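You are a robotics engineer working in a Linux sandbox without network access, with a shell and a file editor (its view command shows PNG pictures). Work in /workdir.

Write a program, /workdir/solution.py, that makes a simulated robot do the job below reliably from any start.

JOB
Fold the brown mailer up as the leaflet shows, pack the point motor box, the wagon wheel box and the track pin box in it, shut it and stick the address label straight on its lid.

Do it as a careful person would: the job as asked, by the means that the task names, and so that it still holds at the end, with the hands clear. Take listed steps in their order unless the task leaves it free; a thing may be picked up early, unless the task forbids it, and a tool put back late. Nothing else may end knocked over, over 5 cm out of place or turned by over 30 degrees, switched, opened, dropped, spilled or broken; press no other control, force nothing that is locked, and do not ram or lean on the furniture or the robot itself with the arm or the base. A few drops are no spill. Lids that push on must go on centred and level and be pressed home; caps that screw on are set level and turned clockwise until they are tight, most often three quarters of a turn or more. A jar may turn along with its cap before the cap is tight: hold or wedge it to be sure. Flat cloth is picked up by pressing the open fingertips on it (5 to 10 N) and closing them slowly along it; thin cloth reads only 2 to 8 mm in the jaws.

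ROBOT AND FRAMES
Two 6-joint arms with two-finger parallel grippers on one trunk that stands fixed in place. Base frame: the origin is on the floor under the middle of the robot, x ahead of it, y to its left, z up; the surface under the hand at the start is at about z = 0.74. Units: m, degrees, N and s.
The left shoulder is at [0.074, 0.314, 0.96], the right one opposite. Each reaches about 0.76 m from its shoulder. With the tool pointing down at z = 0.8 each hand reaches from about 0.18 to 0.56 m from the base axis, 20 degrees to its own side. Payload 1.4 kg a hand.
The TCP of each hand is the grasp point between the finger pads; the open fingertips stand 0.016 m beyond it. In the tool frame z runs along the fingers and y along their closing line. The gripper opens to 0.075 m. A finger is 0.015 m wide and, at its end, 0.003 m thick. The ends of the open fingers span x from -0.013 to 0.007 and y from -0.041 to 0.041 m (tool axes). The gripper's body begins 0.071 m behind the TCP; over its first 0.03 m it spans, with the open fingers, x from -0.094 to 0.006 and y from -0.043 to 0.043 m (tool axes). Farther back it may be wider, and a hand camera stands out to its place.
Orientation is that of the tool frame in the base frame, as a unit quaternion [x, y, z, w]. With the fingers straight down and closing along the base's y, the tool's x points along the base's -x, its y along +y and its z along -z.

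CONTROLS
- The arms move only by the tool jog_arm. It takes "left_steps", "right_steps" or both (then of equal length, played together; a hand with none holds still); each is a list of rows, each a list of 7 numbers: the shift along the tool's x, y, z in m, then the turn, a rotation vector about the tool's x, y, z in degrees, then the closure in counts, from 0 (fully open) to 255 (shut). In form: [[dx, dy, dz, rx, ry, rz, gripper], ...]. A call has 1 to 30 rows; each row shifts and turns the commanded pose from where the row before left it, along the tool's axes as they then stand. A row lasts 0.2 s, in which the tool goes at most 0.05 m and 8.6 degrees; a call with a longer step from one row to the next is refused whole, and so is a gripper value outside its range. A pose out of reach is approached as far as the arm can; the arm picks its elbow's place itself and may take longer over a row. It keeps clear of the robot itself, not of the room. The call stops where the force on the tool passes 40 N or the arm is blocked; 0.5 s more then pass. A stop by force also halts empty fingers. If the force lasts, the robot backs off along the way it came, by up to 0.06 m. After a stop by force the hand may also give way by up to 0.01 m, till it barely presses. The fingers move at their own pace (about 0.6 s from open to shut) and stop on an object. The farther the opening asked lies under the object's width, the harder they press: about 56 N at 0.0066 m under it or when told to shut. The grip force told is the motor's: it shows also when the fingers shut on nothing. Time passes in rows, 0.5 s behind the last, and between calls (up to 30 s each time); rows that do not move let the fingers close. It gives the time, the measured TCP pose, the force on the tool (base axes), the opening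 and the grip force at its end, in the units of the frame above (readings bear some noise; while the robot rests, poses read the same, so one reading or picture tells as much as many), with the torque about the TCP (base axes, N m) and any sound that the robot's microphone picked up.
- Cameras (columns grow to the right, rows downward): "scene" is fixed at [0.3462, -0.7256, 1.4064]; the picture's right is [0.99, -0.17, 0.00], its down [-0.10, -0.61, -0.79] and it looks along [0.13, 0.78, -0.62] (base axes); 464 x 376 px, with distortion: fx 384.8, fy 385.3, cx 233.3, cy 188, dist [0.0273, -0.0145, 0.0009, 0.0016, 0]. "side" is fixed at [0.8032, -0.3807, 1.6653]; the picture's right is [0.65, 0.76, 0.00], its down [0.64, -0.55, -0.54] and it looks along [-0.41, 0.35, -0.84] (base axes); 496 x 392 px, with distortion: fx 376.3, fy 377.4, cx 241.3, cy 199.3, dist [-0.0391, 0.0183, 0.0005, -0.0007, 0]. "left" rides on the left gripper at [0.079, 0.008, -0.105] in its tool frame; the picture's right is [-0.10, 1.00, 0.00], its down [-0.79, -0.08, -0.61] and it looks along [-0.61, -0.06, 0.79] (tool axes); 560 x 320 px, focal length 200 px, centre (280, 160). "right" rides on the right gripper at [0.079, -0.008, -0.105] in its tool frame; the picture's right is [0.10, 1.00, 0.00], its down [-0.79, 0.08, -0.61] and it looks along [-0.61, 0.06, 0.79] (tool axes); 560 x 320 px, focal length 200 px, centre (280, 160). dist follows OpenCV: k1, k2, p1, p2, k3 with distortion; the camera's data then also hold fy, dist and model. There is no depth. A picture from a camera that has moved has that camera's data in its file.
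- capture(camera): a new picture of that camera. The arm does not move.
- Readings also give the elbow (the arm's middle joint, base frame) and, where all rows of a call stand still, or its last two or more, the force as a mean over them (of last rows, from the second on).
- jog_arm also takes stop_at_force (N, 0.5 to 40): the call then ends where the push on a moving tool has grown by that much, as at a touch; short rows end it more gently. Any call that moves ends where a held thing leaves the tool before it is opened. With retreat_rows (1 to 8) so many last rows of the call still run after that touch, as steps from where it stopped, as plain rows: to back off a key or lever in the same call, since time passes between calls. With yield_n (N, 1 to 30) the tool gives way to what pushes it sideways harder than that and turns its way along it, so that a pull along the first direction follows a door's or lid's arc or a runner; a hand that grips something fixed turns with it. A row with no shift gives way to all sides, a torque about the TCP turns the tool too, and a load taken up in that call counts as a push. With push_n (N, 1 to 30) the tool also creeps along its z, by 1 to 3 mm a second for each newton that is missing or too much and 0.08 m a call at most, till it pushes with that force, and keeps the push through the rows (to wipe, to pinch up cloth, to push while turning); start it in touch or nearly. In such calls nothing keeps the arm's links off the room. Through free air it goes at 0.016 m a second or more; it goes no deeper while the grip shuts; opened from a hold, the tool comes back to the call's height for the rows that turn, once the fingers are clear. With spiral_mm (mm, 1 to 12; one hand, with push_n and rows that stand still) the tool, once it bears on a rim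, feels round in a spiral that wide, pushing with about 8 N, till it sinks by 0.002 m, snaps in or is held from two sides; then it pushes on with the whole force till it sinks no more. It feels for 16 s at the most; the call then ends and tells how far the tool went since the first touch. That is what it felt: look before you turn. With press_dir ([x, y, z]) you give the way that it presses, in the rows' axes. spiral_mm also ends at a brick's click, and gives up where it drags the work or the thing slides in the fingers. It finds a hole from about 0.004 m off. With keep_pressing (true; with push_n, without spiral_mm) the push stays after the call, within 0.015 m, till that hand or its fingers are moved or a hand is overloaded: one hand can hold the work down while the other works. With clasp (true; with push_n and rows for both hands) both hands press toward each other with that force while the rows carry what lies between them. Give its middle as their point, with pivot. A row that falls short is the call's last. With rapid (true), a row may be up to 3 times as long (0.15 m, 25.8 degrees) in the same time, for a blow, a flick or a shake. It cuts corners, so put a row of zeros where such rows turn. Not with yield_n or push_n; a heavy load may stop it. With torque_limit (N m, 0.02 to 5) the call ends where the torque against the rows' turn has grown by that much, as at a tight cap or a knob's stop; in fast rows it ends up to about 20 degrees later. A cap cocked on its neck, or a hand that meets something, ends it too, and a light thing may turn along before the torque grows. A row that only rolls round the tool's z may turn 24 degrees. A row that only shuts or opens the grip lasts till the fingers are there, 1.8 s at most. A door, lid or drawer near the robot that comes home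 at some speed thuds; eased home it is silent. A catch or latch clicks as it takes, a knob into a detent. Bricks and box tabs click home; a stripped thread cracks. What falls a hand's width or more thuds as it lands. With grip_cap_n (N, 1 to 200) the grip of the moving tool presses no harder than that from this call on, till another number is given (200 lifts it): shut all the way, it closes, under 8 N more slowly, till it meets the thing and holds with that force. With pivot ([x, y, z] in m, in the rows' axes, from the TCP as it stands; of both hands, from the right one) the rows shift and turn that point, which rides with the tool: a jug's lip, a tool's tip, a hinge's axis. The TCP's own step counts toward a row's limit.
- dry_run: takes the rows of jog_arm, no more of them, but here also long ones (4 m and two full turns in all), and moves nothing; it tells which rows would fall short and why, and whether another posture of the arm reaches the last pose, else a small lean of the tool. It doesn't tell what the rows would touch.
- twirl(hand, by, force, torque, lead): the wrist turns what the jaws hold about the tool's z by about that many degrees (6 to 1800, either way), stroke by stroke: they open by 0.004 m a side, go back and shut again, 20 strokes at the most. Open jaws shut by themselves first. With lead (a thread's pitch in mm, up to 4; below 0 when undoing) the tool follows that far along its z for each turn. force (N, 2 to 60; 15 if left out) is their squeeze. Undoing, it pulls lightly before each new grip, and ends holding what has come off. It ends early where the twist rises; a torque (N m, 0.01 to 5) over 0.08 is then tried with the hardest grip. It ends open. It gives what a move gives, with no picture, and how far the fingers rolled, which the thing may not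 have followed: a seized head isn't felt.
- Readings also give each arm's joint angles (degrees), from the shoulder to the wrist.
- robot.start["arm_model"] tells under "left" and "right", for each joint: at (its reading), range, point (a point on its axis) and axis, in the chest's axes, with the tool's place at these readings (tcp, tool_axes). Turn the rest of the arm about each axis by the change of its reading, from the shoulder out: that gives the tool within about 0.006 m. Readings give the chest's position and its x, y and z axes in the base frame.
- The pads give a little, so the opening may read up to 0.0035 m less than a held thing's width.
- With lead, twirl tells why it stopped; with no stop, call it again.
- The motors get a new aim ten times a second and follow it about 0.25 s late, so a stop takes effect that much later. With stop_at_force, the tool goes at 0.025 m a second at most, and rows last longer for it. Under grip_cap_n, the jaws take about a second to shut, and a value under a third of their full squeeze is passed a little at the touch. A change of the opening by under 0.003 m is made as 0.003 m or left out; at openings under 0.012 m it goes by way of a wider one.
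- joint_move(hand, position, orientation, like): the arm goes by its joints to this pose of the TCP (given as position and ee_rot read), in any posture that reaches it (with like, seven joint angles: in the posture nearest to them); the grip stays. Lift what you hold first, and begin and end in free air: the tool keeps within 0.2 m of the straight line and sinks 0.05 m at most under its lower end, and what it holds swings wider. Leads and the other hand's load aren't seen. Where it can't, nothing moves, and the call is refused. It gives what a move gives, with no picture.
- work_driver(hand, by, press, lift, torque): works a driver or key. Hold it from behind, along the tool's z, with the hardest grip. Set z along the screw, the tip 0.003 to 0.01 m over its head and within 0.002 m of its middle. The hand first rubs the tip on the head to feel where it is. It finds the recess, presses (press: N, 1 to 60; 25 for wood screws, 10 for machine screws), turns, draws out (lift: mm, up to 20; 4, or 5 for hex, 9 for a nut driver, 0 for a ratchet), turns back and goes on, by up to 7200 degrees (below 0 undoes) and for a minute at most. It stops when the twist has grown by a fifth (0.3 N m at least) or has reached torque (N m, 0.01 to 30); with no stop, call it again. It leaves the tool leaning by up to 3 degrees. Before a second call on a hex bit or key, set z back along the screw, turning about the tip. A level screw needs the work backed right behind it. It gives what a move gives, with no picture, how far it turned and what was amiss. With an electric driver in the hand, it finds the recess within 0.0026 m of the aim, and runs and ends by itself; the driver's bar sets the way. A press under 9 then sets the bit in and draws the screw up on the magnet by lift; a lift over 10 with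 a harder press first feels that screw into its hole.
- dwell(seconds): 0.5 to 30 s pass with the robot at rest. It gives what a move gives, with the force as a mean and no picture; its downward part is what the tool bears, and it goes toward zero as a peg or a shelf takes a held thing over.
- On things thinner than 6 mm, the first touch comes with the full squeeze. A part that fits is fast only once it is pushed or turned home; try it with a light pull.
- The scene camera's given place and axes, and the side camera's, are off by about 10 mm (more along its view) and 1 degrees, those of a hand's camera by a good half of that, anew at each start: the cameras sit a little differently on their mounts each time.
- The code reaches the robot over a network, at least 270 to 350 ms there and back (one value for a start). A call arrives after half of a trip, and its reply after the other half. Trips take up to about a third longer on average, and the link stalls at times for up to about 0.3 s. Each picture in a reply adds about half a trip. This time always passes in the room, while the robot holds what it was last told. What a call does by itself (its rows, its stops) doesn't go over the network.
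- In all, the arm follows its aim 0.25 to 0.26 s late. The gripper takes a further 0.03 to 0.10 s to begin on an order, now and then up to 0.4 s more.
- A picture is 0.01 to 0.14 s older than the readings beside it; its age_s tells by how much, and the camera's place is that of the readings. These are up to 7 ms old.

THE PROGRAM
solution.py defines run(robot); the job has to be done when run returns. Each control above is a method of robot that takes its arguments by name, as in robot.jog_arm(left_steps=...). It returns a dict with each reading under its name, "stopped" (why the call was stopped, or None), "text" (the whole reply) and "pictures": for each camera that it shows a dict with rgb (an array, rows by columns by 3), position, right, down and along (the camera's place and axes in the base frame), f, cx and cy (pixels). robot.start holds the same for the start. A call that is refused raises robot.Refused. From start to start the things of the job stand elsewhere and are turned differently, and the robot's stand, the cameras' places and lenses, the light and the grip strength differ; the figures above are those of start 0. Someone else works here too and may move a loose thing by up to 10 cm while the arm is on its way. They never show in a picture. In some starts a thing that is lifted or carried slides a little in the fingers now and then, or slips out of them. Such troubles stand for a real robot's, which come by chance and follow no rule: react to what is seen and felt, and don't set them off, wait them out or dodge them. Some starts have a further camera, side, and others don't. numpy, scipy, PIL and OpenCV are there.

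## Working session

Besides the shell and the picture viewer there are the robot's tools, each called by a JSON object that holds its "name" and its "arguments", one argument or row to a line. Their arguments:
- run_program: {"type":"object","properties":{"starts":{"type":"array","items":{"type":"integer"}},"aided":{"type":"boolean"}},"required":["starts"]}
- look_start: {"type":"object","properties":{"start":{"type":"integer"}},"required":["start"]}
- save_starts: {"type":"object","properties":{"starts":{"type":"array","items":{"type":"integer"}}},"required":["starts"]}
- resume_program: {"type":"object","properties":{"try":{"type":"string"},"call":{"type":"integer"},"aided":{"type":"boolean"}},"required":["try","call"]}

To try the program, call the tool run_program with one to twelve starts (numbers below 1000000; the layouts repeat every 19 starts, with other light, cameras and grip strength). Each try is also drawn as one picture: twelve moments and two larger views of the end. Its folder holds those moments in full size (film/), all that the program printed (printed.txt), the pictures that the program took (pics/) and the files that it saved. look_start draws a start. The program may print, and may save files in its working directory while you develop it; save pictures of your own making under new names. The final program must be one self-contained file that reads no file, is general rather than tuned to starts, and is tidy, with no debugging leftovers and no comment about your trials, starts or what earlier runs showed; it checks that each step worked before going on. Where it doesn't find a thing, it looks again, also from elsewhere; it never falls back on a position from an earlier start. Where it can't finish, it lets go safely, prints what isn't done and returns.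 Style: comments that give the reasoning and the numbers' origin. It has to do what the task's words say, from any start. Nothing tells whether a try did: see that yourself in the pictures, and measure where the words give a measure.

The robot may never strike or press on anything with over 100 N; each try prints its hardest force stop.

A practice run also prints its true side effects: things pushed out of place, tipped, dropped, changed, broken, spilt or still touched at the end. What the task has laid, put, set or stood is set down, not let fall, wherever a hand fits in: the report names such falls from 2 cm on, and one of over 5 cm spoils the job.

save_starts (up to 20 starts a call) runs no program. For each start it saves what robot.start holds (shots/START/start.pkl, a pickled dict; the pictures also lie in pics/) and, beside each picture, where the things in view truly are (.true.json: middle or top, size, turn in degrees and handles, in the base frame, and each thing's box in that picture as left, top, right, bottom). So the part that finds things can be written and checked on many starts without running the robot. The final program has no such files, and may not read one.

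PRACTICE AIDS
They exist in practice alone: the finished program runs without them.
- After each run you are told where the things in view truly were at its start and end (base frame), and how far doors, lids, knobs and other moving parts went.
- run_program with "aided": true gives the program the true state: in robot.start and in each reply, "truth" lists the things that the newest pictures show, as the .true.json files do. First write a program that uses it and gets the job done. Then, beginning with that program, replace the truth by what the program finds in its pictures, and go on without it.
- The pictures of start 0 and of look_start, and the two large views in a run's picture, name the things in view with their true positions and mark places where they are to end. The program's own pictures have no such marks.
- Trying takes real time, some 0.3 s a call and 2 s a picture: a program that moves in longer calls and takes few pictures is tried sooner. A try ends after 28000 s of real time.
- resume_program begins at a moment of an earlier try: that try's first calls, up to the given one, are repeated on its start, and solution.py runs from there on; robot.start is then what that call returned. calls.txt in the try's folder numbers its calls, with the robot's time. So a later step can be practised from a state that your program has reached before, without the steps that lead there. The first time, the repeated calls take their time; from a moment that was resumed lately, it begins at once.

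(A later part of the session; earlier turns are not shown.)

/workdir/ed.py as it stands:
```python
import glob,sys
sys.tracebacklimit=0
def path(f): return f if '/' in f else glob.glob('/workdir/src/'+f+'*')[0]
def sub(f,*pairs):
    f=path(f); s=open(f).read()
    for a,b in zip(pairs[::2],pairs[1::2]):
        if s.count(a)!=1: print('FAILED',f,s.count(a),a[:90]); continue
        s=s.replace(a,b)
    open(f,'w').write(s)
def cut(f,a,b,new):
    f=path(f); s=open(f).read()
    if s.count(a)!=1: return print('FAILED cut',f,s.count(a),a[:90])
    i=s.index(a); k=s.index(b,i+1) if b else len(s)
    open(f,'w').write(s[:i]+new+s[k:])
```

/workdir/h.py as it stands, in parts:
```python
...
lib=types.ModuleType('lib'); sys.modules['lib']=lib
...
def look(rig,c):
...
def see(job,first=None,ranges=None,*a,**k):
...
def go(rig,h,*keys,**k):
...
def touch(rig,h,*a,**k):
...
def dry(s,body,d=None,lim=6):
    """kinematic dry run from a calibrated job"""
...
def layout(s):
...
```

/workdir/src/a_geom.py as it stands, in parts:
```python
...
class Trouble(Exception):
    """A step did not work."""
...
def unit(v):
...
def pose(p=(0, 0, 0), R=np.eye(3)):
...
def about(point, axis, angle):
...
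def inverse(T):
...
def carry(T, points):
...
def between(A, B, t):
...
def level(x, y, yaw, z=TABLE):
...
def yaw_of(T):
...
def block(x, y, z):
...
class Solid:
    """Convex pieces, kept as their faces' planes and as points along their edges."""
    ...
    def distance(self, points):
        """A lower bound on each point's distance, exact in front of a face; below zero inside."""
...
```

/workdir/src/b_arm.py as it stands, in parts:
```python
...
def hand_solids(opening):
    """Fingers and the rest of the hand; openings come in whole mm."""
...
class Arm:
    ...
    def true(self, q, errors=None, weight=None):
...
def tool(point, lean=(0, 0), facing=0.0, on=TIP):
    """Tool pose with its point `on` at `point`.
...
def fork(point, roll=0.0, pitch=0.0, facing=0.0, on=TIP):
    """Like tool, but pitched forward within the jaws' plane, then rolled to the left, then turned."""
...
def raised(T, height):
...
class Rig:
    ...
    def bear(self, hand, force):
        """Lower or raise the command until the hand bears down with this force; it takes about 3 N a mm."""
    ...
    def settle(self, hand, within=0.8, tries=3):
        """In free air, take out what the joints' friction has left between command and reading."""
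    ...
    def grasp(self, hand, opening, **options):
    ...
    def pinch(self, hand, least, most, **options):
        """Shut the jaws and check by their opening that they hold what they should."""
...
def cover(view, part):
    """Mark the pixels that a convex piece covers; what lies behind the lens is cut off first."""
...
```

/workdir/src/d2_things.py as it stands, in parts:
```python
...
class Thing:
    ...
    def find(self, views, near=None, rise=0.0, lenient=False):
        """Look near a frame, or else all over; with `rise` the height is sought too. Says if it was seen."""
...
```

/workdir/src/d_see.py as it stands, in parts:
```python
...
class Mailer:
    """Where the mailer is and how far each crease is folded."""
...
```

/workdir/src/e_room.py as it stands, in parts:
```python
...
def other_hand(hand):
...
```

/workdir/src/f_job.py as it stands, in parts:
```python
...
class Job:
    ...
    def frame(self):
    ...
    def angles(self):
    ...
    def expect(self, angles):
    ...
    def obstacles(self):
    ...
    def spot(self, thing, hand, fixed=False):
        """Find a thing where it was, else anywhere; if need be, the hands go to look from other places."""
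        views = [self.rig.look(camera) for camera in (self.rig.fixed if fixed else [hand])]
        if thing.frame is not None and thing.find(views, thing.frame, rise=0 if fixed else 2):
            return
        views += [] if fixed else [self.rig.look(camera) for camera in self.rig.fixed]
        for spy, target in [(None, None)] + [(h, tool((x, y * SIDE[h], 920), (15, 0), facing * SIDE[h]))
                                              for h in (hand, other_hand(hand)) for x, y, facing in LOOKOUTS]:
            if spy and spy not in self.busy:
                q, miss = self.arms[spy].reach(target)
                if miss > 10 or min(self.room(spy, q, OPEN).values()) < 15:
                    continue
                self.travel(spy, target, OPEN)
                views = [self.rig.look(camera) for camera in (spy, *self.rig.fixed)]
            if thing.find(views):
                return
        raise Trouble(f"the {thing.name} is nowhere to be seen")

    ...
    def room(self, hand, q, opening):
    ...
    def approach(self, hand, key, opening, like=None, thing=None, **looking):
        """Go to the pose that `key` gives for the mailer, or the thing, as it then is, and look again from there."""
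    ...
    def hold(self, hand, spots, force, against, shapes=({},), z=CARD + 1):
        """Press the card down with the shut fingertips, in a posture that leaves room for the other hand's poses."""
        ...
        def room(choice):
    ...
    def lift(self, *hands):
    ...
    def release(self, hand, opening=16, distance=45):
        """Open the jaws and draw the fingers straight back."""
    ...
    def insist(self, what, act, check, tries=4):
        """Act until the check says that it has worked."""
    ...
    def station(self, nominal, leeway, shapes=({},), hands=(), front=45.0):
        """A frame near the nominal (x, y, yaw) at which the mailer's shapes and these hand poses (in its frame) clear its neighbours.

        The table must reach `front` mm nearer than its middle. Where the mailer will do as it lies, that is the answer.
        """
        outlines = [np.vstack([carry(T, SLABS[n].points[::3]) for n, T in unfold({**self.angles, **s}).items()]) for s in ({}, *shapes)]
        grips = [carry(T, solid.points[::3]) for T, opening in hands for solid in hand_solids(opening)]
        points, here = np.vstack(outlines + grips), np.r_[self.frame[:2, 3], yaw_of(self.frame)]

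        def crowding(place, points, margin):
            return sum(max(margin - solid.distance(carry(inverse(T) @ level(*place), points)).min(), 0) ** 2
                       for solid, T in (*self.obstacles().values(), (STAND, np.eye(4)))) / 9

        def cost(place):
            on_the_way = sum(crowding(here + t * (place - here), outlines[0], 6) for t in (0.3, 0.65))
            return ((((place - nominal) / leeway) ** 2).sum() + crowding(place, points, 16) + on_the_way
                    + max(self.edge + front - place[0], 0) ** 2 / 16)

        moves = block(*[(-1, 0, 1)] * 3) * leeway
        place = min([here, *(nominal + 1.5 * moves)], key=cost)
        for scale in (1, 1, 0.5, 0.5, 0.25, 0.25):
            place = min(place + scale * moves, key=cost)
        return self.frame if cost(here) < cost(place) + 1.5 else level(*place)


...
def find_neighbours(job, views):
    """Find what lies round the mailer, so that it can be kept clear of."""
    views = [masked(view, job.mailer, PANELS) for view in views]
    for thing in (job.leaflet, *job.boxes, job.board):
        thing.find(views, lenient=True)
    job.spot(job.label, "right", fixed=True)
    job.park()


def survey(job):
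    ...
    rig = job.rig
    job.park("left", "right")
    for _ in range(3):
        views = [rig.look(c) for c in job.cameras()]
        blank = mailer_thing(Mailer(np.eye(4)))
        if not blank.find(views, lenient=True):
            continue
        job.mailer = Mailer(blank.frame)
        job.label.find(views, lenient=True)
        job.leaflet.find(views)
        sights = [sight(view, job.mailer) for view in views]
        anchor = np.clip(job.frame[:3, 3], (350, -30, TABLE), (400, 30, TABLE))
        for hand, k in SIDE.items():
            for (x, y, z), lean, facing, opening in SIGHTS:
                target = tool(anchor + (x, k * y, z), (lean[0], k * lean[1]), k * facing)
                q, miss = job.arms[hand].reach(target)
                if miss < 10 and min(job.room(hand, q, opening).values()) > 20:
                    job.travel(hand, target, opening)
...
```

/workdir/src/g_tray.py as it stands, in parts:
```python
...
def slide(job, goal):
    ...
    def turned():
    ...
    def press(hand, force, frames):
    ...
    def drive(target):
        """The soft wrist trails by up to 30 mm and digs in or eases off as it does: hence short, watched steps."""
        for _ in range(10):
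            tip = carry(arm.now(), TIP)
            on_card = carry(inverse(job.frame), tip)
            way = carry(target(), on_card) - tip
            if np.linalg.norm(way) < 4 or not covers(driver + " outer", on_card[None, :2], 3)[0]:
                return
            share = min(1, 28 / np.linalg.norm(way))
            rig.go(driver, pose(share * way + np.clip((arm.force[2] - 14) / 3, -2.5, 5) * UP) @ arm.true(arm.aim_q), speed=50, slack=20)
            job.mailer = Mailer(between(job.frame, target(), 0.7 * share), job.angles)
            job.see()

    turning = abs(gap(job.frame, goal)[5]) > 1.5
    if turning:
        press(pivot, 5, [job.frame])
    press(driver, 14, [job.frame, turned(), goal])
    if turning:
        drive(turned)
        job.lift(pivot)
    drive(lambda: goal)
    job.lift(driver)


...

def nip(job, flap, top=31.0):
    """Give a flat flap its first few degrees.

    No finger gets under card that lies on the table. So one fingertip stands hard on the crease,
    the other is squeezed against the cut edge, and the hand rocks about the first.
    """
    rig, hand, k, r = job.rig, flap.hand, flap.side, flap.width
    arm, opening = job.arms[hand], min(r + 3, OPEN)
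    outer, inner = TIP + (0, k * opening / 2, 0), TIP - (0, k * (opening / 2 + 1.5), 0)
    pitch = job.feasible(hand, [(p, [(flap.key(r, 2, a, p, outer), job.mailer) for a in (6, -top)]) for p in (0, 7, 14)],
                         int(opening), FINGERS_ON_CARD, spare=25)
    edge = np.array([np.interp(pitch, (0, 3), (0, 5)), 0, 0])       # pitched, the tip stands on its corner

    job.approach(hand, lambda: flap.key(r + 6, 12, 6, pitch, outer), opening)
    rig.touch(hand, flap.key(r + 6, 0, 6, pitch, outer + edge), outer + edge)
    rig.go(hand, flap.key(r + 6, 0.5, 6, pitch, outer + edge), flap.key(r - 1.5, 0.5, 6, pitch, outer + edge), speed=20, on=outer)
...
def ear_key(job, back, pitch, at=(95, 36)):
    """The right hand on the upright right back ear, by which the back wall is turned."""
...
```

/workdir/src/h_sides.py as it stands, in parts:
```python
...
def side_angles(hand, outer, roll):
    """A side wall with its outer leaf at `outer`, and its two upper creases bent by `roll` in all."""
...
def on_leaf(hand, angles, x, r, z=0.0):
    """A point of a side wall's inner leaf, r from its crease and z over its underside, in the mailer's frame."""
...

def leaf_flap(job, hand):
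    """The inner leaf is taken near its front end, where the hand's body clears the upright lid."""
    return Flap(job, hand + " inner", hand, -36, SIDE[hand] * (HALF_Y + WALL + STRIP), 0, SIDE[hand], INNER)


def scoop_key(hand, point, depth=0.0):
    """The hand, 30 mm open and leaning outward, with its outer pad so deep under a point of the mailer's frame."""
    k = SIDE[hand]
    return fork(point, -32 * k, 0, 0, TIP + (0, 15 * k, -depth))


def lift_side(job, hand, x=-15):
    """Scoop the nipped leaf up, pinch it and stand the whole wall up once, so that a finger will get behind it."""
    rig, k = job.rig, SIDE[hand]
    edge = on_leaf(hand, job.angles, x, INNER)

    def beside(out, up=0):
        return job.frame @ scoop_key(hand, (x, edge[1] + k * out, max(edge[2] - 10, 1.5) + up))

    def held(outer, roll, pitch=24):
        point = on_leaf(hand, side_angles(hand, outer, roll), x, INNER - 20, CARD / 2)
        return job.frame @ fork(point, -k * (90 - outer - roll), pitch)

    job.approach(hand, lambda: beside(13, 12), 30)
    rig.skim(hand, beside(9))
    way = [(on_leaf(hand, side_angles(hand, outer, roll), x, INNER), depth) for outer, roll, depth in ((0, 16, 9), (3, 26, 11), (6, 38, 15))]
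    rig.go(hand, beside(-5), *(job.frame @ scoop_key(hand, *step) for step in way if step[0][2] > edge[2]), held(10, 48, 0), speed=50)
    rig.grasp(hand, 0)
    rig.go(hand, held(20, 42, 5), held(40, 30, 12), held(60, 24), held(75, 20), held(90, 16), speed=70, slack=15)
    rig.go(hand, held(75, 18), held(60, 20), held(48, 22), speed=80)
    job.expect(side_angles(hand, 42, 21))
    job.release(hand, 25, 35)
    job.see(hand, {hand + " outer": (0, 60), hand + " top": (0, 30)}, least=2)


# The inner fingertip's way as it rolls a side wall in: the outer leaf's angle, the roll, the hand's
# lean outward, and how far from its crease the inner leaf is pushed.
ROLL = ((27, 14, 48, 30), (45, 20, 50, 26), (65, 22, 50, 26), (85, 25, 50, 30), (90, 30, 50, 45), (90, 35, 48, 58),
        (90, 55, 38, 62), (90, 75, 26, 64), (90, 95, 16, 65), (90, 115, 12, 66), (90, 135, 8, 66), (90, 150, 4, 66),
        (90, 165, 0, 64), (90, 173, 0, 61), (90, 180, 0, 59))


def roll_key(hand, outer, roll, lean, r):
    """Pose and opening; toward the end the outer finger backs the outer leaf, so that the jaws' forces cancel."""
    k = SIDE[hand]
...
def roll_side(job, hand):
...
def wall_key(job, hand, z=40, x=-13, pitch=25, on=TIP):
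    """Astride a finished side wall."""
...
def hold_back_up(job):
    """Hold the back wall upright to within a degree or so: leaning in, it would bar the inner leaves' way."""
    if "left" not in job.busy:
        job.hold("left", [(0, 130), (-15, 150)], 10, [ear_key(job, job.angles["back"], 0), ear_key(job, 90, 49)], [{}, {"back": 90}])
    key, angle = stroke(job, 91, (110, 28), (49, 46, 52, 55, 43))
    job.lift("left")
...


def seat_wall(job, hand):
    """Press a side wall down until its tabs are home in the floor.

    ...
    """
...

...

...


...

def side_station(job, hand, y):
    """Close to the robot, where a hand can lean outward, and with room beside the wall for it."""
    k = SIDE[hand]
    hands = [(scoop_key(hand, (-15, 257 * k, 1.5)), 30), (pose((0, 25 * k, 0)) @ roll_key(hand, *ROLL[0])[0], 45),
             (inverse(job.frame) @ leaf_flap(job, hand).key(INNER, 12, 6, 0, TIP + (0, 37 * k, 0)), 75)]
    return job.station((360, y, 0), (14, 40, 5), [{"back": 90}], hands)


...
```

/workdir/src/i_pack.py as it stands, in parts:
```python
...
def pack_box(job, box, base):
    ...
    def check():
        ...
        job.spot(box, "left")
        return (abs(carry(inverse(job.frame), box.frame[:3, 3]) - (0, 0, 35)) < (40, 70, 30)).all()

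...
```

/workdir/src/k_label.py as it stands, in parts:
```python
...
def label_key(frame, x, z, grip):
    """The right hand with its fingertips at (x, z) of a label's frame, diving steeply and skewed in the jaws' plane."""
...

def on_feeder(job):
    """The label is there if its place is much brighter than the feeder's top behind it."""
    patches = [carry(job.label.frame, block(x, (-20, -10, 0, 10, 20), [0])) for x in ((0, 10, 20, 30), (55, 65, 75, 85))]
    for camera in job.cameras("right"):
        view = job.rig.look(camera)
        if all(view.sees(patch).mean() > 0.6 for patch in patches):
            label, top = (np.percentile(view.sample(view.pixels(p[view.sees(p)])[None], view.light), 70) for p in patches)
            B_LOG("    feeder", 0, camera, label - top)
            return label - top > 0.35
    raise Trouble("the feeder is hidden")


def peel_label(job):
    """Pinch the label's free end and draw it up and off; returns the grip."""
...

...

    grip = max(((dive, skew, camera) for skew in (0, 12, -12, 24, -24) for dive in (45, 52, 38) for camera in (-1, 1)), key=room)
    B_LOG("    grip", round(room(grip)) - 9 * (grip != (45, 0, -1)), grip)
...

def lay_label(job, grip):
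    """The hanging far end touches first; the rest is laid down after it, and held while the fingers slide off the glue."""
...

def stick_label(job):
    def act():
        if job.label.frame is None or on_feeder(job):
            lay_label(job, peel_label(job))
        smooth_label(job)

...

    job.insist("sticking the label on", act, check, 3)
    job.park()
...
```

View /workdir/v/a.png

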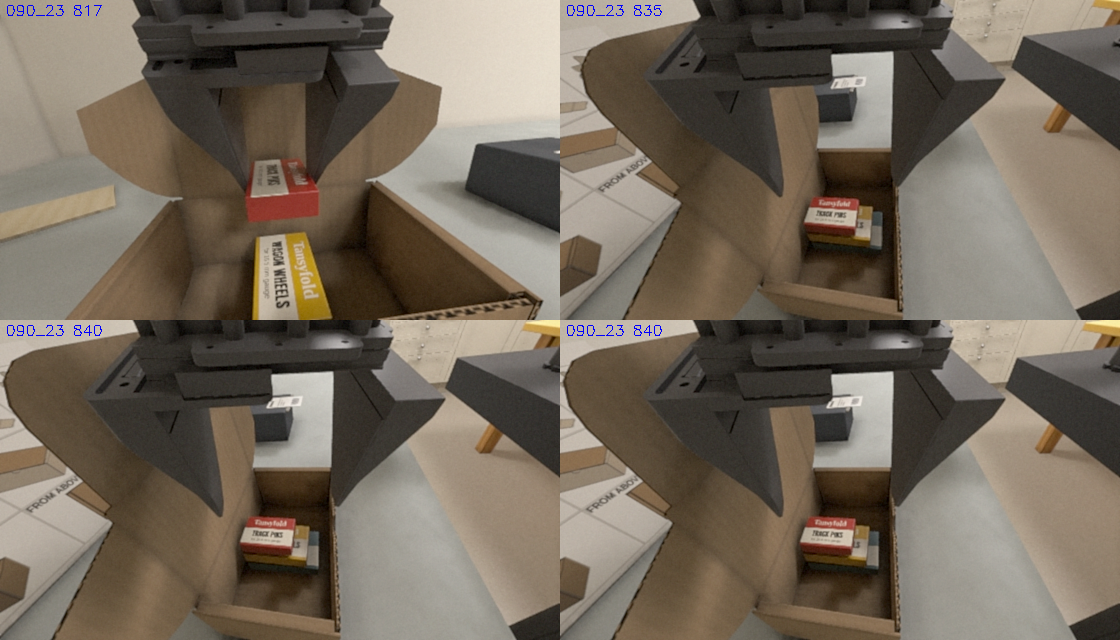

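```bash
cd /workdir; ./sl 90 50 26 | grep -A22 'CHECK twisted' | cut -c1-150;  ./sl 90 90 21 | grep -A18 'CHECK twisted' | cut -c1-150; ./sl 90 90 22 | grep -A16 'CHECK left' | cut -c1-150
```

```text
CHECK twisted 497 802s cpu55 [364 65] -4
[499] drag 1v 0.79/271 e[10 0 0] 
[512] check 1v 0.83/342 e[10 -1 0] 
[514] approach 1v 0.80/181 e[9 0 0] Lwing=0/-7
[523] approach 2v 0.77/334 e[9 -0 0] back=37/37
[536] hold_back_up 2v 0.80/360 e[9 0 0] back=88/90
[539] hold_back_up 2v 0.78/347 e[9 1 -0] back=90/92
[555] nip 2v 0.83/289 moved[1.5 -6.2 -1.7] e[9 1 0] Linner=1/1
[557] check 2v 0.85/295 e[9 1 0] Louter=-0/0 Ltop=1/-1
[574] nip 2v 0.80/283 moved[-4.5 -4.2 2.9] e[10 1 -0] Linner=3/3
[587] lift_side 2v 0.79/433 moved[-3.5 -3 2.1] e[9 -1 0] Louter=2 Ltop=3 Lwing=0/-7
[589] check 2v 0.79/436 e[9 -1 0] Louter=2 Ltop=3 Lwing=0/-7
[591] approach 1v 0.66/224 e[10 1 1] Linner=2/10
[604] lift_side 2v 0.71/403 moved[-5 -3 3.7] e[9 0 0] Louter=36 Ltop=7/2 Linner=6/17 Lwing=0/-7 RBear=92/99
 NOTE 605 left hand out of reach, approa row 15 (row 15: the arm would meet the robot's body; short by 0.011 m and 2.0 de
 NOTE 606 left hand out of reach, approa row 1 (row 1: the arm would meet the robot's body; short by 0.011 m and 2.0 degr
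 NOTE 607 left hand out of reach, approa row 1 (row 1: the arm would meet the robot's body; short by 0.01 m and 2.0 degre
 !! rolling the left side wall in: the left hand finds no free way to [307 264 789]
[617] check 4v 0.74/863 moved[-4 3.6 -0.6] e[-2 2 1] TILT38 back=43 Louter=33/33 Ltop=9/2 Linner=10/16
[618] drag 1v 0.77/363 e[-2 1 1] TILT38 Ltop=9/2 Linner=10/16
[620] approach 1v 0.83/188 e[-4 1 0] TILT38 Linner=10/16
[638] check 1v 0.90/266 e[11 -0 -0] 
 hold -1 (12, (0, 130), 28, 60)
CHECK twisted 674 1090s cpu76 [355 11] -2
[676] drag 1v 0.81/155 e[14 4 0] 
[690] check 1v 0.88/288 e[13 3 1] 
[692] approach 1v 0.80/164 e[13 1 1] Lwing=0/-14
[699] approach 1v 0.63/106 e[12 -0 1] back=37/37
[710] hold_back_up 3v 0.72/334 e[14 -0 1] back=91/90
[714] hold_back_up 3v 0.73/343 e[14 0 1] back=90/90
 STOP 725 stopped in row 6 (left hand): the arm was blocked; the commanded pose is now the measured one
[732] nip 4v 0.81/400 moved[-13.1 -31.9 8.9] e[14 1 0] Linner=-0/1 RBear=90/105
[734] check 2v 0.78/155 e[15 1 0] Louter=0/0 Ltop=-1/-1 RBear=90/105
[736] approach 1v 0.82/109 e[16 1 1] RBear=90/105
[751] nip 4v 0.71/356 moved[-10.6 -17.3 7.8] e[14 2 0] Linner=1/1 RBear=90/115
[755] check 4v 0.71/351 e[14 1 0] Louter=0/1 Ltop=-0/-1 RBear=90/114
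[760] approach 4v 0.60/268 e[14 2 1] RBear=90/114
 NOTE 766 left hand out of reach, approa row 3 (row 3: the arm would meet the robot's body; short by 0.004 m and 1.0 degr
 NOTE 770 left hand out of reach, approa row 2 (row 2: the arm would meet the robot's body; short by 0.003 m and 3.0 degr
 NOTE 771 left hand out of reach, approa row 1 (row 1: the arm would meet the robot's body; short by 0.004 m and 2.0 degr
[777] nip 4v 0.67/273 e[14 3 1] Linner=-2/1 RBear=90/114
[781] check 4v 0.70/285 e[13 3 1] Louter=-1/1 Ltop=-1/-1 RBear=90/114
CHECK left 579 1037s cpu72 [369 -14] -2
 bear 0 6.0 [-1.1 -0.3 7.3] 757.3
 STOP 606 stopped in row 6 (right hand): the arm was blocked; the commanded pose is now the measured one
[613] nip 4v 0.71/388 moved[6.6 24.9 4.2] e[-2 -4 -1] Rinner=1/2
[615] check 2v 0.74/213 e[-2 -4 -1] Router=0/1 Rtop=1/-2
 LAG 616 right [-12 -8 1 -2 3 -0] [1 1 0] [16 21 131 13 90 11]
[632] nip 2v 0.74/227 moved[3 2.5 1.8] e[-4 -5 -1] Rinner=1/3
[634] check 2v 0.75/230 e[-4 -4 -1] Router=0/1 Rtop=1/-2
[651] nip 2v 0.73/217 e[-3 -4 -1] Rinner=1/3
[653] check 2v 0.73/214 e[-3 -3 -1] Router=1/1 Rtop=1/-2
[668] nip 2v 0.73/228 moved[2.7 -0.3 1.4] e[-4 -4 -1] Rinner=2/4
 NOTE 681 right hand out of reach, appro row 14 (row 14: the arm would meet the other arm; short by 0.006 m and 2.0 degre
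[686] lift_side 2v 0.70/331 e[-7 -3 -1] TILT3 Router=39 Rtop=9/7
[688] approach 1v 0.72/154 e[-6 -3 -1] TILT3 
 STOP 695 stopped in row 6 (right hand): the held thing left the tool; the commanded pose is now the measured one
[710] check 4v 0.67/530 moved[2.6 0.4 2 ] e[-3 -5 -2] Router=90/90 Rtop=93/79 Rinner=92/100
CHECK tray 712 1321s cpu85 [383 11] 7
```

```bash
cd /workdir; cat > e1.py <<'E'
from ed import *
cut('h_sides','def leaf_flap','def scoop_key','')
cut('h_sides','def lift_side','# The inner fingertip\'s way','''def lift_side(job, hand, x=-15):
    """Scoop the inner leaf up, pinch it and stand the whole wall up once, so that a finger will get behind it.

    The other hand heels the mailer over meanwhile, which lifts the leaf's edge some 35 mm off the table.
    """
    rig, k, holder = job.rig, SIDE[hand], job.arms[other_hand(hand)]
    edge, upright = on_leaf(hand, job.angles, x, INNER), holder.true(holder.aim_q)
    heel = np.interp(edge[2], (0, 35), (6.5, 0))

    def beside(out, up=0):
        return job.frame @ scoop_key(hand, (x, edge[1] + k * out, max(edge[2] - 10, 8) + up))

    def scooped(outer, roll, depth):
        return job.frame @ scoop_key(hand, on_leaf(hand, side_angles(hand, outer, roll), x, INNER), depth)

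    def held(outer, roll, pitch=24):
        point = on_leaf(hand, side_angles(hand, outer, roll), x, INNER - 20, CARD / 2)
        return job.frame @ fork(point, -k * (90 - outer - roll), pitch)

    job.approach(hand, lambda: beside(12, 8), 30)
    rig.go(holder.name, about(carry(job.frame, (0, -k * HALF_Y, 0)), job.frame[:3, 0], k * heel) @ upright, speed=40, slack=15)
    rig.go(hand, beside(6), beside(-7), *([scooped(5, 16, 12)] if edge[2] < 30 else []), speed=50)
    rig.go(holder.name, upright, speed=40, slack=15)
    rig.go(hand, scooped(8, 34, 14), held(10, 48, 0), speed=50)
    rig.pinch(hand, 0.8, 6)
    rig.go(hand, held(20, 42, 5), held(40, 30, 12), held(60, 24), held(75, 20), held(90, 16), speed=70, slack=15)
    rig.go(hand, held(75, 18), held(60, 20), held(48, 22), speed=80)
    job.expect(side_angles(hand, 42, 21))
    job.release(hand, 25, 35)
    job.see(hand, {hand + " outer": (0, 60), hand + " top": (0, 30)}, least=2)


''')
cut('h_sides','def seat_wall','def side_station','''def seat_wall(job, hand, home):
    """Press a side wall down until `home` says that its tabs are in the floor; that takes 20 to 30 N.

    The palm bears on the wall's top, while the nearly shut fingers keep the inner leaf over its slots.
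    """
    rig, arm = job.rig, job.arms[hand]

    def key(z):
        return wall_key(job, hand, z, 22, 40, TIP + (3, 0, 16))

    rig.go(hand, key(16), speed=50)
    rig.settle(hand)
    rig.grasp(hand, 0, grip_cap_n=5)
    rig.go(hand, key(4), speed=30)
    rig.bear(hand, 18)
    for _ in range(12):
        B_LOG("      seat", 0, arm.force, arm.now()[2, 3], rig.clicks)
        if home() or arm.force[2] > 32 or rig.go(hand, raised(arm.true(arm.aim_q), -1.2), speed=25, slack=15, may_stop=True):
            break
    job.expect(side_angles(hand, 90, 180))
    rig.go(hand, (key(12), 12), (key(14), 24), may_stop=True, grip_cap_n=200)
    rig.go(hand, (key(25), 30), key(90), may_stop=True)


def fold_side(job, hand, steady):
    """Roll a side wall in over the ears; `steady` has the other hand take its hold."""
    rig, (outer, top, _) = job.rig, side_angles(hand, 0, 0)
    heard, presses = rig.clicks, []

    def home():
        return rig.clicks >= heard + 2      # each of the two tabs clicks

    def stands():
        return job.angles[outer] > 84 and job.angles[top] > 70

    def act():
        if other_hand(hand) not in job.busy:
            steady()
        if stands():
            job.approach(hand, lambda: wall_key(job, hand, 95), 24)
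        else:
            if job.angles[outer] < 28:
                lift_side(job, hand)
            if job.angles[outer] < 28:
                return
            roll_side(job, hand)
        seat_wall(job, hand, home)
        presses.append(home())

    def check():
        """A wall whose tabs have missed their slots springs open; one that stays through three presses counts as home."""
        held = "right" in job.busy or hand == "right" or home()
        if not held and job.angles["back"] > 50:
            job.expect({"back": 39})
        job.see(hand, {**({} if held else {"back": (28, 94)}), outer: (0, 94), top: (0, 96)}, least=2)
        return stands() and (home() or len(presses) > 2)

    job.insist(f"rolling the {hand} side wall in", act, check, 6)
    job.expect(side_angles(hand, 90, 180))


''')
sub('h_sides','''    hands = [(scoop_key(hand, (-15, 257 * k, 1.5)), 30), (pose((0, 25 * k, 0)) @ roll_key(hand, *ROLL[0])[0], 45),
             (inverse(job.frame) @ leaf_flap(job, hand).key(INNER, 12, 6, 0, TIP + (0, 37 * k, 0)), 75)]
    return job.station((360, y, 0)''','''    hands = [(scoop_key(hand, (-15, 256 * k, 8)), 30), (pose((0, 25 * k, 0)) @ roll_key(hand, *ROLL[0])[0], 45)]
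    return job.station((365, y, 0)''',
'''        job.hold("left", [(0, 130), (-15, 150)], 10, [ear_key(job, job.angles["back"], 0), ear_key(job, 90, 49)], [{}, {"back": 90}])
''','''        flat = on_leaf("left", job.angles, 0, 0)[2] < 12
        if job.tipped and not flat:
            job.hold("right", [(20, -140)], 10, [job.frame @ tool((-10, 40, 0), (5, -12))])
        job.hold("left", [(0, 130), (-15, 150)] if flat else [(-10, 40), (0, 55), (-20, 25)], 10,
                 [ear_key(job, job.angles["back"], 0), ear_key(job, 90, 49)], [{}, {"back": 90}])
        job.lift(*job.busy - {"left"})
''')
sub('f_job','(STAND, np.eye(4)))) / 9','(STAND, pose((14, 0, 0))))) / 9',
'''        job.label.find(views, lenient=True)
''','',
'''        thing.find(views, lenient=True)
    job.spot(job.label''','''        if not thing.find([view for view in views if not view.hand]):
            thing.find(views, lenient=True)
    job.spot(job.label''',
'''        if thing.frame is not None and thing.find(views, thing.frame, rise=0 if fixed else 2):
            return
''','''        rise = 2 * (thing in self.boxes and not fixed)      # a box may lie on something else than its board
        if thing.frame is not None and thing.find(views, thing.frame, rise) and thing.quality > 0.55:
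            return
''')
sub('g_tray','''    press(driver, 14, [job.frame, turned(), goal])
''','''    press(driver, 14, [job.frame, turned(), goal, pose(30 * unit(goal[:3, 3] - turned()[:3, 3])) @ goal])   # the command leads the hand
''','''            rig.go(driver, pose(share * way + np.clip((arm.force[2] - 14) / 3, -2.5, 5) * UP) @ arm.true(arm.aim_q), speed=50, slack=20)
            job.mailer = Mailer(between(job.frame, target(), 0.7 * share), job.angles)
            job.see()
''','''            step = share * way + np.clip((arm.force[2] - 14) / 3, -2.5, 5) * UP
            stopped = rig.go(driver, pose(step) @ arm.true(arm.aim_q), speed=50, slack=20, may_stop=True)
            job.mailer = Mailer(between(job.frame, target(), 0.7 * share), job.angles)
            job.see()
            if stopped:
                return
''','def nip(job, flap, top=31.0):','def nip(job, flap):','''    rig, hand, k, r = job.rig, flap.hand, flap.side, flap.width
''','''    rig, hand, k, r, top = job.rig, flap.hand, flap.side, flap.width, 31.0
''')
sub('i_pack','- (0, 0, 35)) < (40, 70, 30))','- (0, 0, 40)) < (40, 70, 45))')
cut('k_label','def on_feeder','def peel_label','''def on_feeder(job):
    """Whether the label is still seen on its feeder; one that hangs from the fingers is left out of the pictures."""
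    label, arm = job.label, job.arms["right"]
    views = [job.rig.look(camera) for camera in ("right", *job.rig.fixed)]
    if arm.load:
        for view in views:
            cover(view, carry(arm.now() @ arm.load[1], arm.load[0].pieces[0]))
    seen = label.find(views, label.frame) or not arm.load and label.find(views)
    B_LOG("    feeder", 0, seen, label.quality * 100)
    return seen


''')
cut('k_label','''    grip = max(((dive''','def lay_label','''    grips = [(dive, skew, camera) for skew in (0, 12, -12, 24, -24) for dive in (45, 52, 38) for camera in (-1, 1)]
    grip = max(grips, key=lambda grip: room(grip) - abs(grip[1]) / 8)
    B_LOG("    grip", round(room(grip)) - 9 * (grip != (45, 0, -1)), grip)

    def key(x, z, y=0):
        return label_key(label.frame @ pose((0, y, 0)), x, z, grip)

    # One camera judges height poorly, so the fingertips first feel the feeder's top beside the label.
    job.approach("right", lambda: key(0, 25, 45), 0, thing=label)
    rig.touch("right", key(0, 1.5, 45), force=4)
    rig.go("right", key(0, 20, 45), key(-60, 25), (key(-58, 0), 32), slack=12)
    rig.settle("right")
    job.spot(label, "right")
    if np.linalg.norm(gap(arm.now(), key(-58, 0))) > 15:
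        raise Trouble("the feeder has been moved")
    rig.go("right", key(-50, -1.5), key(GRIP_X, -1.5), speed=40)
    rig.settle("right")
    rig.grasp("right", 0)
    rig.go("right", key(GRIP_X - 4, 12), key(-48, 35), key(-72, 95), speed=40, slack=20)
    # It hangs from the fingers with its glue bare, and must touch nothing on its way.
    arm.load = Solid([block((GRIP_X - 10, 25), (-34, 34), (-75, 5))]), inverse(label_key(np.eye(4), GRIP_X, 0, grip))
    if on_feeder(job):
        raise Trouble("the fingers have missed it")
    return grip


''')
sub('k_label','''        if job.label.frame is None or on_feeder(job):
            lay_label(job, peel_label(job))
''','''        if not peeled or on_feeder(job):
            peeled.append(peel_label(job))
            lay_label(job, peeled[-1])
''','''def stick_label(job):
''','''def stick_label(job):
    peeled = []

''','''    job.insist("sticking the label on", act, check, 3)''','''    job.insist("sticking the label on", act, check)''')
E
python3 e1.py; cat dr.py; time python3 dr.py fold_ends,fold_sides 2>&1 | cut -c1-330
```

```text
import os; os.environ['OPENBLAS_NUM_THREADS']='1'
from h import *
import multiprocessing as mp
ENDS={'front':89,'back':37,**{f'{h} {e} ear':90 for h in HANDS for e in('front','back')}}
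TRAY={**ENDS,'back':90,**side_angles('left',90,180),**side_angles('right',90,180)}
def f(s):
    def body(job):
        first=sys.argv[1].split(',')[0]
        if first!='fold_ends':
            job.expect(ENDS if first=='fold_sides' else TRAY); job.mailer=Mailer(side_station(job,'left',-10) if first=='fold_sides' else job.station((360,0,0),(12,45,7)),job.angles)
            if first in('close','stick_label'):
                for b in job.boxes: b.frame=None
            if first=='stick_label': job.expect({'lid':90,'tuck':90,'left wing':90,'right wing':90}); job.mailer=Mailer(closing_station(job),job.angles)
        for n in sys.argv[1].split(','): getattr(lib,n)(job)
    dry(s,body)
if __name__=='__main__': mp.Pool(2).map(f,[int(x) for x in sys.argv[2:]] or range(19),1)
0 ears(345,-0,0) back(429,-0,0) front(429,-0,0) twisted(365,-10,0) left(365,-10,0) tray(365,-10,0) | seat_wall:r:right front ear=-5 seat_wall:l:left front ear=-5 lift_side:r:lid=3 lift_side:r:right wing=3 hold_back_up:r:right wing=4 Job.release:r:right wing=4 Job.hold:r:right back ear=4 Job.lift:r:right back ear=4 hold_back_up:r
1 ears(345,0,-0) back(426,22,-0) front(426,22,-0) twisted(362,10,-2) left(362,10,-2) tray(372,110,-1) | seat_wall:r:right front ear=-5 seat_wall:l:left front ear=-5 lift_side:r:lid=3 lift_side:r:right wing=3 hold_back_up:r:right wing=4 Job.release:r:right wing=4 Job.hold:r:right back ear=4 Job.lift:r:right back ear=4 hold_back_u
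2 ears(345,-0,0) back(426,-21,0) front(426,-21,0) twisted(365,-20,0) left(365,-20,0) tray(365,10,0) | seat_wall:r:right front ear=-5 seat_wall:l:left front ear=-5 lift_side:r:lid=3 lift_side:r:right wing=3 hold_back_up:r:right wing=4 Job.release:r:right wing=4 Job.hold:l:left back ear=4 Job.lift:l:left back ear=4 hold_back_up:r:
3 ears(363,-0,-0) back(454,-0,-0) front(454,-0,-0) twisted(365,-10,-0) left(365,-10,-0) tray(365,-10,-0) | seat_wall:r:right front ear=-5 seat_wall:l:left front ear=-5 lift_side:r:lid=3 lift_side:r:right wing=3 hold_back_up:r:right wing=4 Job.release:r:right wing=4 hold_back_up:r:lid=4 Job.release:r:lid=4 lift_side:r:tuck=5 seat
4 ears(345,-0,0) back(436,-0,0) front(436,-0,0) twisted(365,-10,0) left(365,-10,0) tray(365,-10,0) | seat_wall:r:right front ear=-5 seat_wall:l:left front ear=-5 lift_side:r:lid=3 lift_side:r:right wing=3 hold_back_up:r:right wing=4 Job.release:r:right wing=4 Job.hold:r:right back ear=4 Job.lift:r:right back ear=4 hold_back_up:r
5 ears(345,-10,-0) back(430,-34,3) front(430,-34,3) twisted(365,-10,0) left(365,-10,0) tray(365,-10,0) | seat_wall:r:right front ear=-5 seat_wall:l:left front ear=-5 lift_side:r:lid=3 lift_side:r:right wing=3 hold_back_up:r:right wing=4 Job.release:r:right wing=4 Job.hold:l:left back ear=4 Job.lift:l:left back ear=4 hold_back_up
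6 ears(309,-50,-0) back(430,-11,-0) front(430,-11,-0) twisted(365,-50,-1) left(365,-50,-1) tray(365,20,-0) | seat_wall:r:right front ear=-5 seat_wall:l:left front ear=-5 lift_side:r:lid=3 lift_side:r:right wing=3 hold_back_up:r:right wing=4 Job.release:r:right wing=4 Job.hold:l:left back ear=4 Job.lift:l:left back ear=4 hold_bac
7 ears(345,20,0) back(430,56,0) front(430,56,0) twisted(368,10,0) left(368,10,0) tray(368,-30,-1) | lift_side:r:f:label=-10 lift_side:r:label=-8 seat_wall:r:right front ear=-5 seat_wall:l:left front ear=-5 Job.travel:r:f:label=0 Job.approach:r:f:label=0 lift_side:r:lid=3 lift_side:r:right wing=3 hold_back_up:r:right wing=4 Job.r
8 ears(368,0,-0) back(457,0,-0) front(457,0,-0) twisted(368,-10,-0) left(368,-10,-0) tray(368,30,-0) | seat_wall:l:left front ear=-5 seat_wall:r:right front ear=-5 lift_side:r:lid=3 lift_side:r:right wing=3 hold_back_up:r:right wing=4 Job.release:r:right wing=4 Job.hold:r:right back ear=4 Job.lift:r:right back ear=4 hold_back_up
9 ears(345,-0,-0) back(424,-68,5) front(424,-68,5) twisted(365,-30,0) left(365,-30,0) tray(365,10,0) | seat_wall:r:right front ear=-5 seat_wall:l:left front ear=-5 lift_side:r:lid=3 lift_side:r:right wing=3 hold_back_up:r:right wing=4 Job.release:r:right wing=4 Job.hold:l:left back ear=4 Job.lift:l:left back ear=4 hold_back_up:r
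10 ears(345,-0,-0) back(429,-0,-0) front(429,-0,-0) twisted(365,-10,-0) left(365,-10,-0) tray(365,-10,-0) | seat_wall:r:right front ear=-5 seat_wall:l:left front ear=-5 lift_side:r:lid=3 lift_side:r:right wing=3 hold_back_up:r:right wing=4 Job.release:r:right wing=4 Job.hold:r:right back ear=4 Job.lift:r:right back ear=4 hold_ba
11 ears(327,-0,0) back(430,-0,0) front(430,-0,0) twisted(365,-10,0) left(365,-10,0) tray(365,50,0) | seat_wall:l:left front ear=-5 seat_wall:r:right front ear=-5 lift_side:r:lid=3 lift_side:r:right wing=3 hold_back_up:r:right wing=4 Job.release:r:right wing=4 Job.hold:r:right back ear=4 Job.lift:r:right back ear=4 hold_back_up:r
12 ears(345,-0,0) back(429,-0,0) front(429,-0,0) twisted(365,-10,0) left(365,-10,0) tray(365,-10,0) | seat_wall:r:right front ear=-5 seat_wall:l:left front ear=-5 lift_side:r:lid=3 lift_side:r:right wing=3 hold_back_up:r:right wing=4 Job.release:r:right wing=4 Job.hold:r:right back ear=4 Job.lift:r:right back ear=4 hold_back_up:
13 ears(354,-0,0) back(448,-0,0) front(448,-0,0) twisted(365,-10,0) left(365,-10,0) tray(365,-10,0) | seat_wall:r:right front ear=-5 seat_wall:l:left front ear=-5 lift_side:r:lid=3 lift_side:r:right wing=3 hold_back_up:r:right wing=4 Job.release:r:right wing=4 hold_back_up:r:lid=4 Job.release:r:lid=4 lift_side:r:tuck=5 seat_wall
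14 ears(327,-0,2) back(430,-56,-2) front(430,-56,-2) twisted(365,-30,-0) left(365,-30,-0) tray(365,20,-0) | seat_wall:r:right front ear=-5 seat_wall:l:left front ear=-5 lift_side:r:lid=3 lift_side:r:right wing=3 hold_back_up:r:right wing=4 Job.release:r:right wing=4 hold_back_up:r:lid=4 Job.release:r:lid=4 lift_side:r:tuck=5 sea
15 ears(328,-10,2) back(430,-0,0) front(430,-0,0) twisted(365,-10,0) left(365,-10,0) tray(365,80,0) | seat_wall:l:left front ear=-5 seat_wall:r:right front ear=-5 lift_side:r:lid=3 lift_side:r:right wing=3 hold_back_up:r:right wing=4 Job.release:r:right wing=4 Job.hold:r:right back ear=4 Job.lift:r:right back ear=4 hold_back_up:
16 ears(322,20,0) back(427,0,0) front(427,0,0) twisted(365,-10,0) left(365,-10,0) tray(365,70,1) | seat_wall:l:left front ear=-5 seat_wall:r:right front ear=-5 lift_side:r:lid=3 lift_side:r:right wing=3 hold_back_up:r:right wing=4 Job.release:r:right wing=4 hold_back_up:r:lid=4 Job.release:r:lid=4 Job.hold:r:right back ear=4 Job
17 ears(354,-20,2) back(445,-101,2) front(445,-101,2) twisted(368,-30,0) left(368,-30,0) tray(368,-30,0) | seat_wall:r:right front ear=-5 seat_wall:l:left front ear=-5 lift_side:r:lid=3 lift_side:r:right wing=3 hold_back_up:r:right wing=4 Job.release:r:right wing=4 hold_back_up:r:lid=4 Job.release:r:lid=4 lift_side:r:tuck=5 seat
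18 ears(340,-10,-0) back(430,11,-0) front(430,11,-0) twisted(365,-10,-1) left(365,-10,-1) tray(368,90,-0) | seat_wall:l:left front ear=-5 seat_wall:r:right front ear=-5 lift_side:r:lid=3 lift_side:r:right wing=3 hold_back_up:r:right wing=4 Job.release:r:right wing=4 Job.hold:r:right back ear=4 Job.lift:r:right back ear=4 hold_ba
real	3m24.926s
user	6m28.549s
sys	0m0.226s
```

```bash
cd /workdir; cat > t4.py <<'E'
from h import *
import dr
job=layout(7); job.expect({**dr.ENDS,'back':90,**side_angles('left',90,180)}); job.mailer=Mailer(level(368,10,0),job.angles)
for n,(s,T) in job.obstacles().items(): print(n,T[:3,3],round(yaw_of(T)))
k=-1;hands = [(scoop_key('right', (-15, 256 * k, 8)), 30), (pose((0, 25 * k, 0)) @ roll_key('right', *ROLL[0])[0], 45)]
s,T=job.obstacles()['label']
for y in range(-50,130,20): print(y,[round(s.distance(carry(inverse(T)@level(368,y,0)@H,solid.points)).min()) for H,o in hands for solid in hand_solids(o)])
E
python3 t4.py
```

```text
point motor box [357. 486. 762.] 73
wagon wheel box [435. 462. 762.] 73
track pin box [513. 438. 762.] 73
label [ 438. -267.  815.] -30
board [435. 462. 746.] 73
leaflet [703.6  34.6 740. ] 1
-50 [-6, 5, 17, 40]
-30 [-3, -1, 12, 32]
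-10 [-11, -7, 10, 24]
10 [-17, -13, 6, 14]
30 [-14, -13, 2, 4]
50 [-11, -13, 0, 6]
70 [-8, -13, -1, 2]
90 [-6, -10, 2, 3]
110 [2, -3, 7, 6]
```

```bash
cd /workdir; cat > e1.py <<'E'
from ed import *
sub('f_job','''        place = min([here, *(nominal + 1.5 * moves)], key=cost)
''','''        place = min([here, *(nominal + 1.5 * moves), *(nominal + np.outer((-4, -3, 3, 4), (0, leeway[1], 0)))], key=cost)
''')
E
python3 e1.py; cat > t4.py <<'E'
from h import *
import dr,sys
def body(job):
    job.expect({**dr.ENDS,**side_angles('left',36,18)}); job.mailer=Mailer(side_station(job,'left',-10),job.angles); job.tipped=True; lib.B_LOG=lambda *a:print(*a) if 'hold' in a[0] else None
    hold_back_up(job)
dry(0,body)
E
python3 t4.py | cut -c1-400; python3 dr.py fold_sides 7 1 17| cut -c1-200;  python3 dr.py stick_label 2>&1 | cut -c1-200
```

```text
    hold 20 (12, (20, -140), 5, 0)
    hold 3 (25, (-10, 40), 15, 60)
0  | Job.hold:l:front=-1 Job.lift:l:front=-1 Job.lift:l:lid=2 hold_back_up:r:right wing=4 hold_back_up:r:lid=4 Job.hold:l:left front ear=5 Job.lift:l:left front ear=5 Job.hold:l:left inner=6 Job.lift:l:left inner=6
1 left(358,0,-2) tray(365,110,-0) | seat_wall:l:left front ear=-6 seat_wall:r:right front ear=-6 lift_side:r:lid=3 lift_side:r:right wing=3 hold_back_up:r:right wing=4 Job.release:r:right wing=4 seat_
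7 left(365,0,0) tray(368,130,-1) | seat_wall:l:left front ear=-6 seat_wall:r:right front ear=-6 lift_side:r:lid=3 lift_side:r:right wing=3 hold_back_up:r:right wing=4 Job.release:r:right wing=4 seat_w
17 left(365,-50,0) tray(365,10,0) | seat_wall:l:left front ear=-6 seat_wall:r:right front ear=-6 lift_side:r:lid=3 lift_side:r:right wing=3 hold_back_up:r:right wing=4 Job.release:r:right wing=4 seat_
1 stuck(468,-10,0) | 
0 stuck(468,-10,0) | 
3 stuck(468,-10,0) | 
2 stuck(468,-10,0) | 
4 stuck(468,-10,0) | 
    grip -3 (38, 12, 1)
5 stuck(468,-10,0) | 
7 stuck(468,-10,0) | 
    grip -3 (45, 24, 1)
6 stuck(468,-10,0) | 
8 stuck(468,-10,0) | 
    grip -3 (38, 12, 1)
9 stuck(468,-10,0) | 
    grip -3 (52, 0, -1)
11 stuck(468,-10,0) | 
    grip -3 (38, 12, 1)
10 stuck(468,-10,0) | 
    grip -3 (38, 12, 1)
12 stuck(468,-10,0) | 
13 stuck(468,-10,0) | 
    grip -3 (45, 24, 1)
15 stuck(468,-10,0) | 
    grip -3 (45, 24, 1)
14 stuck(468,-10,0) | 
16 stuck(468,-10,0) | 
17 stuck(468,-10,0) | 
18 stuck(468,-10,0) | 
```

```bash
cd /workdir; ./mk 090_26:twisted "H.SPY={'lift_side','seat_wall'}
fold_sides(job)"
```

```text
090_26 ['CHECK twisted 497 802s']
```

{"name": "resume_program", "arguments": {
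  "try": "090_start26",
  "call": 497,
  "aided": true
}}

```text
start 26: the program ran to its end; ended at 915 s after 155 calls; force stops 1, the hardest at 46 N; side effects: none; picture: runs/092_start26/film.png
truly, at the start (base frame, m): brown mailer middle [0.294, 0.077, 0.741], turned -78.0 degrees; point motor box middle [0.357, 0.486, 0.754], turned 73.0 degrees; brown mailer inside top [0.298, 0.078, 0.743], turned -78.0 degrees; wagon wheel box middle [0.435, 0.462, 0.754], turned 73.0 degrees; track pin box middle [0.513, 0.438, 0.754], turned 73.0 degrees; address label middle [0.438, -0.267, 0.815], turned -120.0 degrees; brown mailer front wall middle [0.203, 0.058, 0.741], turned to 0.0 degrees (shut 90.0, open 0.0); brown mailer right front ear middle [0.228, -0.055, 0.741], turned to -0.0 degrees (shut 90.0, open 0.0); brown mailer right outer wall middle [0.321, -0.05, 0.741], turned to -0.0 degrees (shut 90.0, open 0.0); brown mailer right wall top middle [0.329, -0.089, 0.741], turned to 0.0 degrees (shut 90.0, open 0.0); brown mailer back wall middle [0.385, 0.097, 0.741], turned to -0.0 degrees (shut 90.0, open 0.0); brown mailer right back ear middle [0.407, -0.016, 0.741], turned to 0.0 degrees (shut 90.0, open 0.0); brown mailer left inner wall middle [0.25, 0.282, 0.741], turned to 0.0 degrees (shut 90.0, open 0.0); brown mailer left wall top middle [0.258, 0.243, 0.741], turned to 0.0 degrees (shut 90.0, open 0.0); brown mailer right inner wall middle [0.337, -0.127, 0.741], turned to 0.0 degrees (shut 90.0, open 0.0); brown mailer left back ear middle [0.359, 0.209, 0.741], turned to 0.0 degrees (shut 90.0, open 0.0)
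truly, at the end (base frame, m): brown mailer middle [0.283, 0.04, 0.781], turned -98.0 degrees; point motor box middle [0.357, 0.486, 0.754], turned 73.0 degrees; brown mailer inside top [0.287, 0.039, 0.779], turned -98.0 degrees; wagon wheel box middle [0.435, 0.462, 0.754], turned 73.0 degrees; track pin box middle [0.513, 0.438, 0.754], turned 73.0 degrees; address label middle [0.438, -0.267, 0.815], turned -120.0 degrees; brown mailer front wall middle [0.265, 0.042, 0.848], turned to 85.1 degrees (shut 90.0, open 0.0); brown mailer right back ear middle [0.345, -0.06, 0.768], turned to 89.3 degrees (shut 90.0, open 0.0); brown mailer left front ear middle [0.296, 0.129, 0.831], turned to 89.3 degrees (shut 90.0, open 0.0); brown mailer right front ear middle [0.271, -0.051, 0.831], turned to 86.6 degrees (shut 90.0, open 0.0); brown mailer left inner wall middle [0.348, 0.141, 0.834], turned to 63.9 degrees (shut 90.0, open 0.0); brown mailer left outer wall middle [0.317, 0.154, 0.8], turned to 47.5 degrees (shut 90.0, open 0.0); brown mailer left back ear middle [0.37, 0.118, 0.768], turned to 91.2 degrees (shut 90.0, open 0.0); brown mailer back wall middle [0.36, 0.029, 0.743], turned to 45.3 degrees (shut 90.0, open 0.0); brown mailer right outer wall middle [0.265, -0.089, 0.781], turned to 0.4 degrees (shut 90.0, open 0.0); brown mailer right wall top middle [0.26, -0.129, 0.781], turned to 0.6 degrees (shut 90.0, open 0.0)
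truly, parts that move: brown mailer front wall turns from 90 (shut) to 0 (open) degrees: 0 at the start, 0 to 151 on the way, 85.1 at the end; brown mailer right front ear turns from 90 (shut) to 0 (open) degrees: -0 at the start, -34.8 to 160.2 on the way, 86.6 at the end; brown mailer right outer wall turns from 90 (shut) to 0 (open) degrees: -0 at the start, -0.1 to 5.6 on the way, 0.4 at the end; brown mailer right wall top turns from 90 (shut) to 0 (open) degrees: 0 at the start, 0 to 0.9 on the way, 0.6 at the end; brown mailer back wall turns from 90 (shut) to 0 (open) degrees: -0 at the start, -0 to 92.4 on the way, 45.3 at the end; brown mailer right back ear turns from 90 (shut) to 0 (open) degrees: 0 at the start, 0 to 164.9 on the way, 89.3 at the end; brown mailer left inner wall turns from 90 (shut) to 0 (open) degrees: 0 at the start, -0.6 to 110.9 on the way, 63.9 at the end; brown mailer left wall top turns from 90 (shut) to 0 (open) degrees: 0 at the start, -0.5 to 98.6 on the way, 52.6 at the end
```

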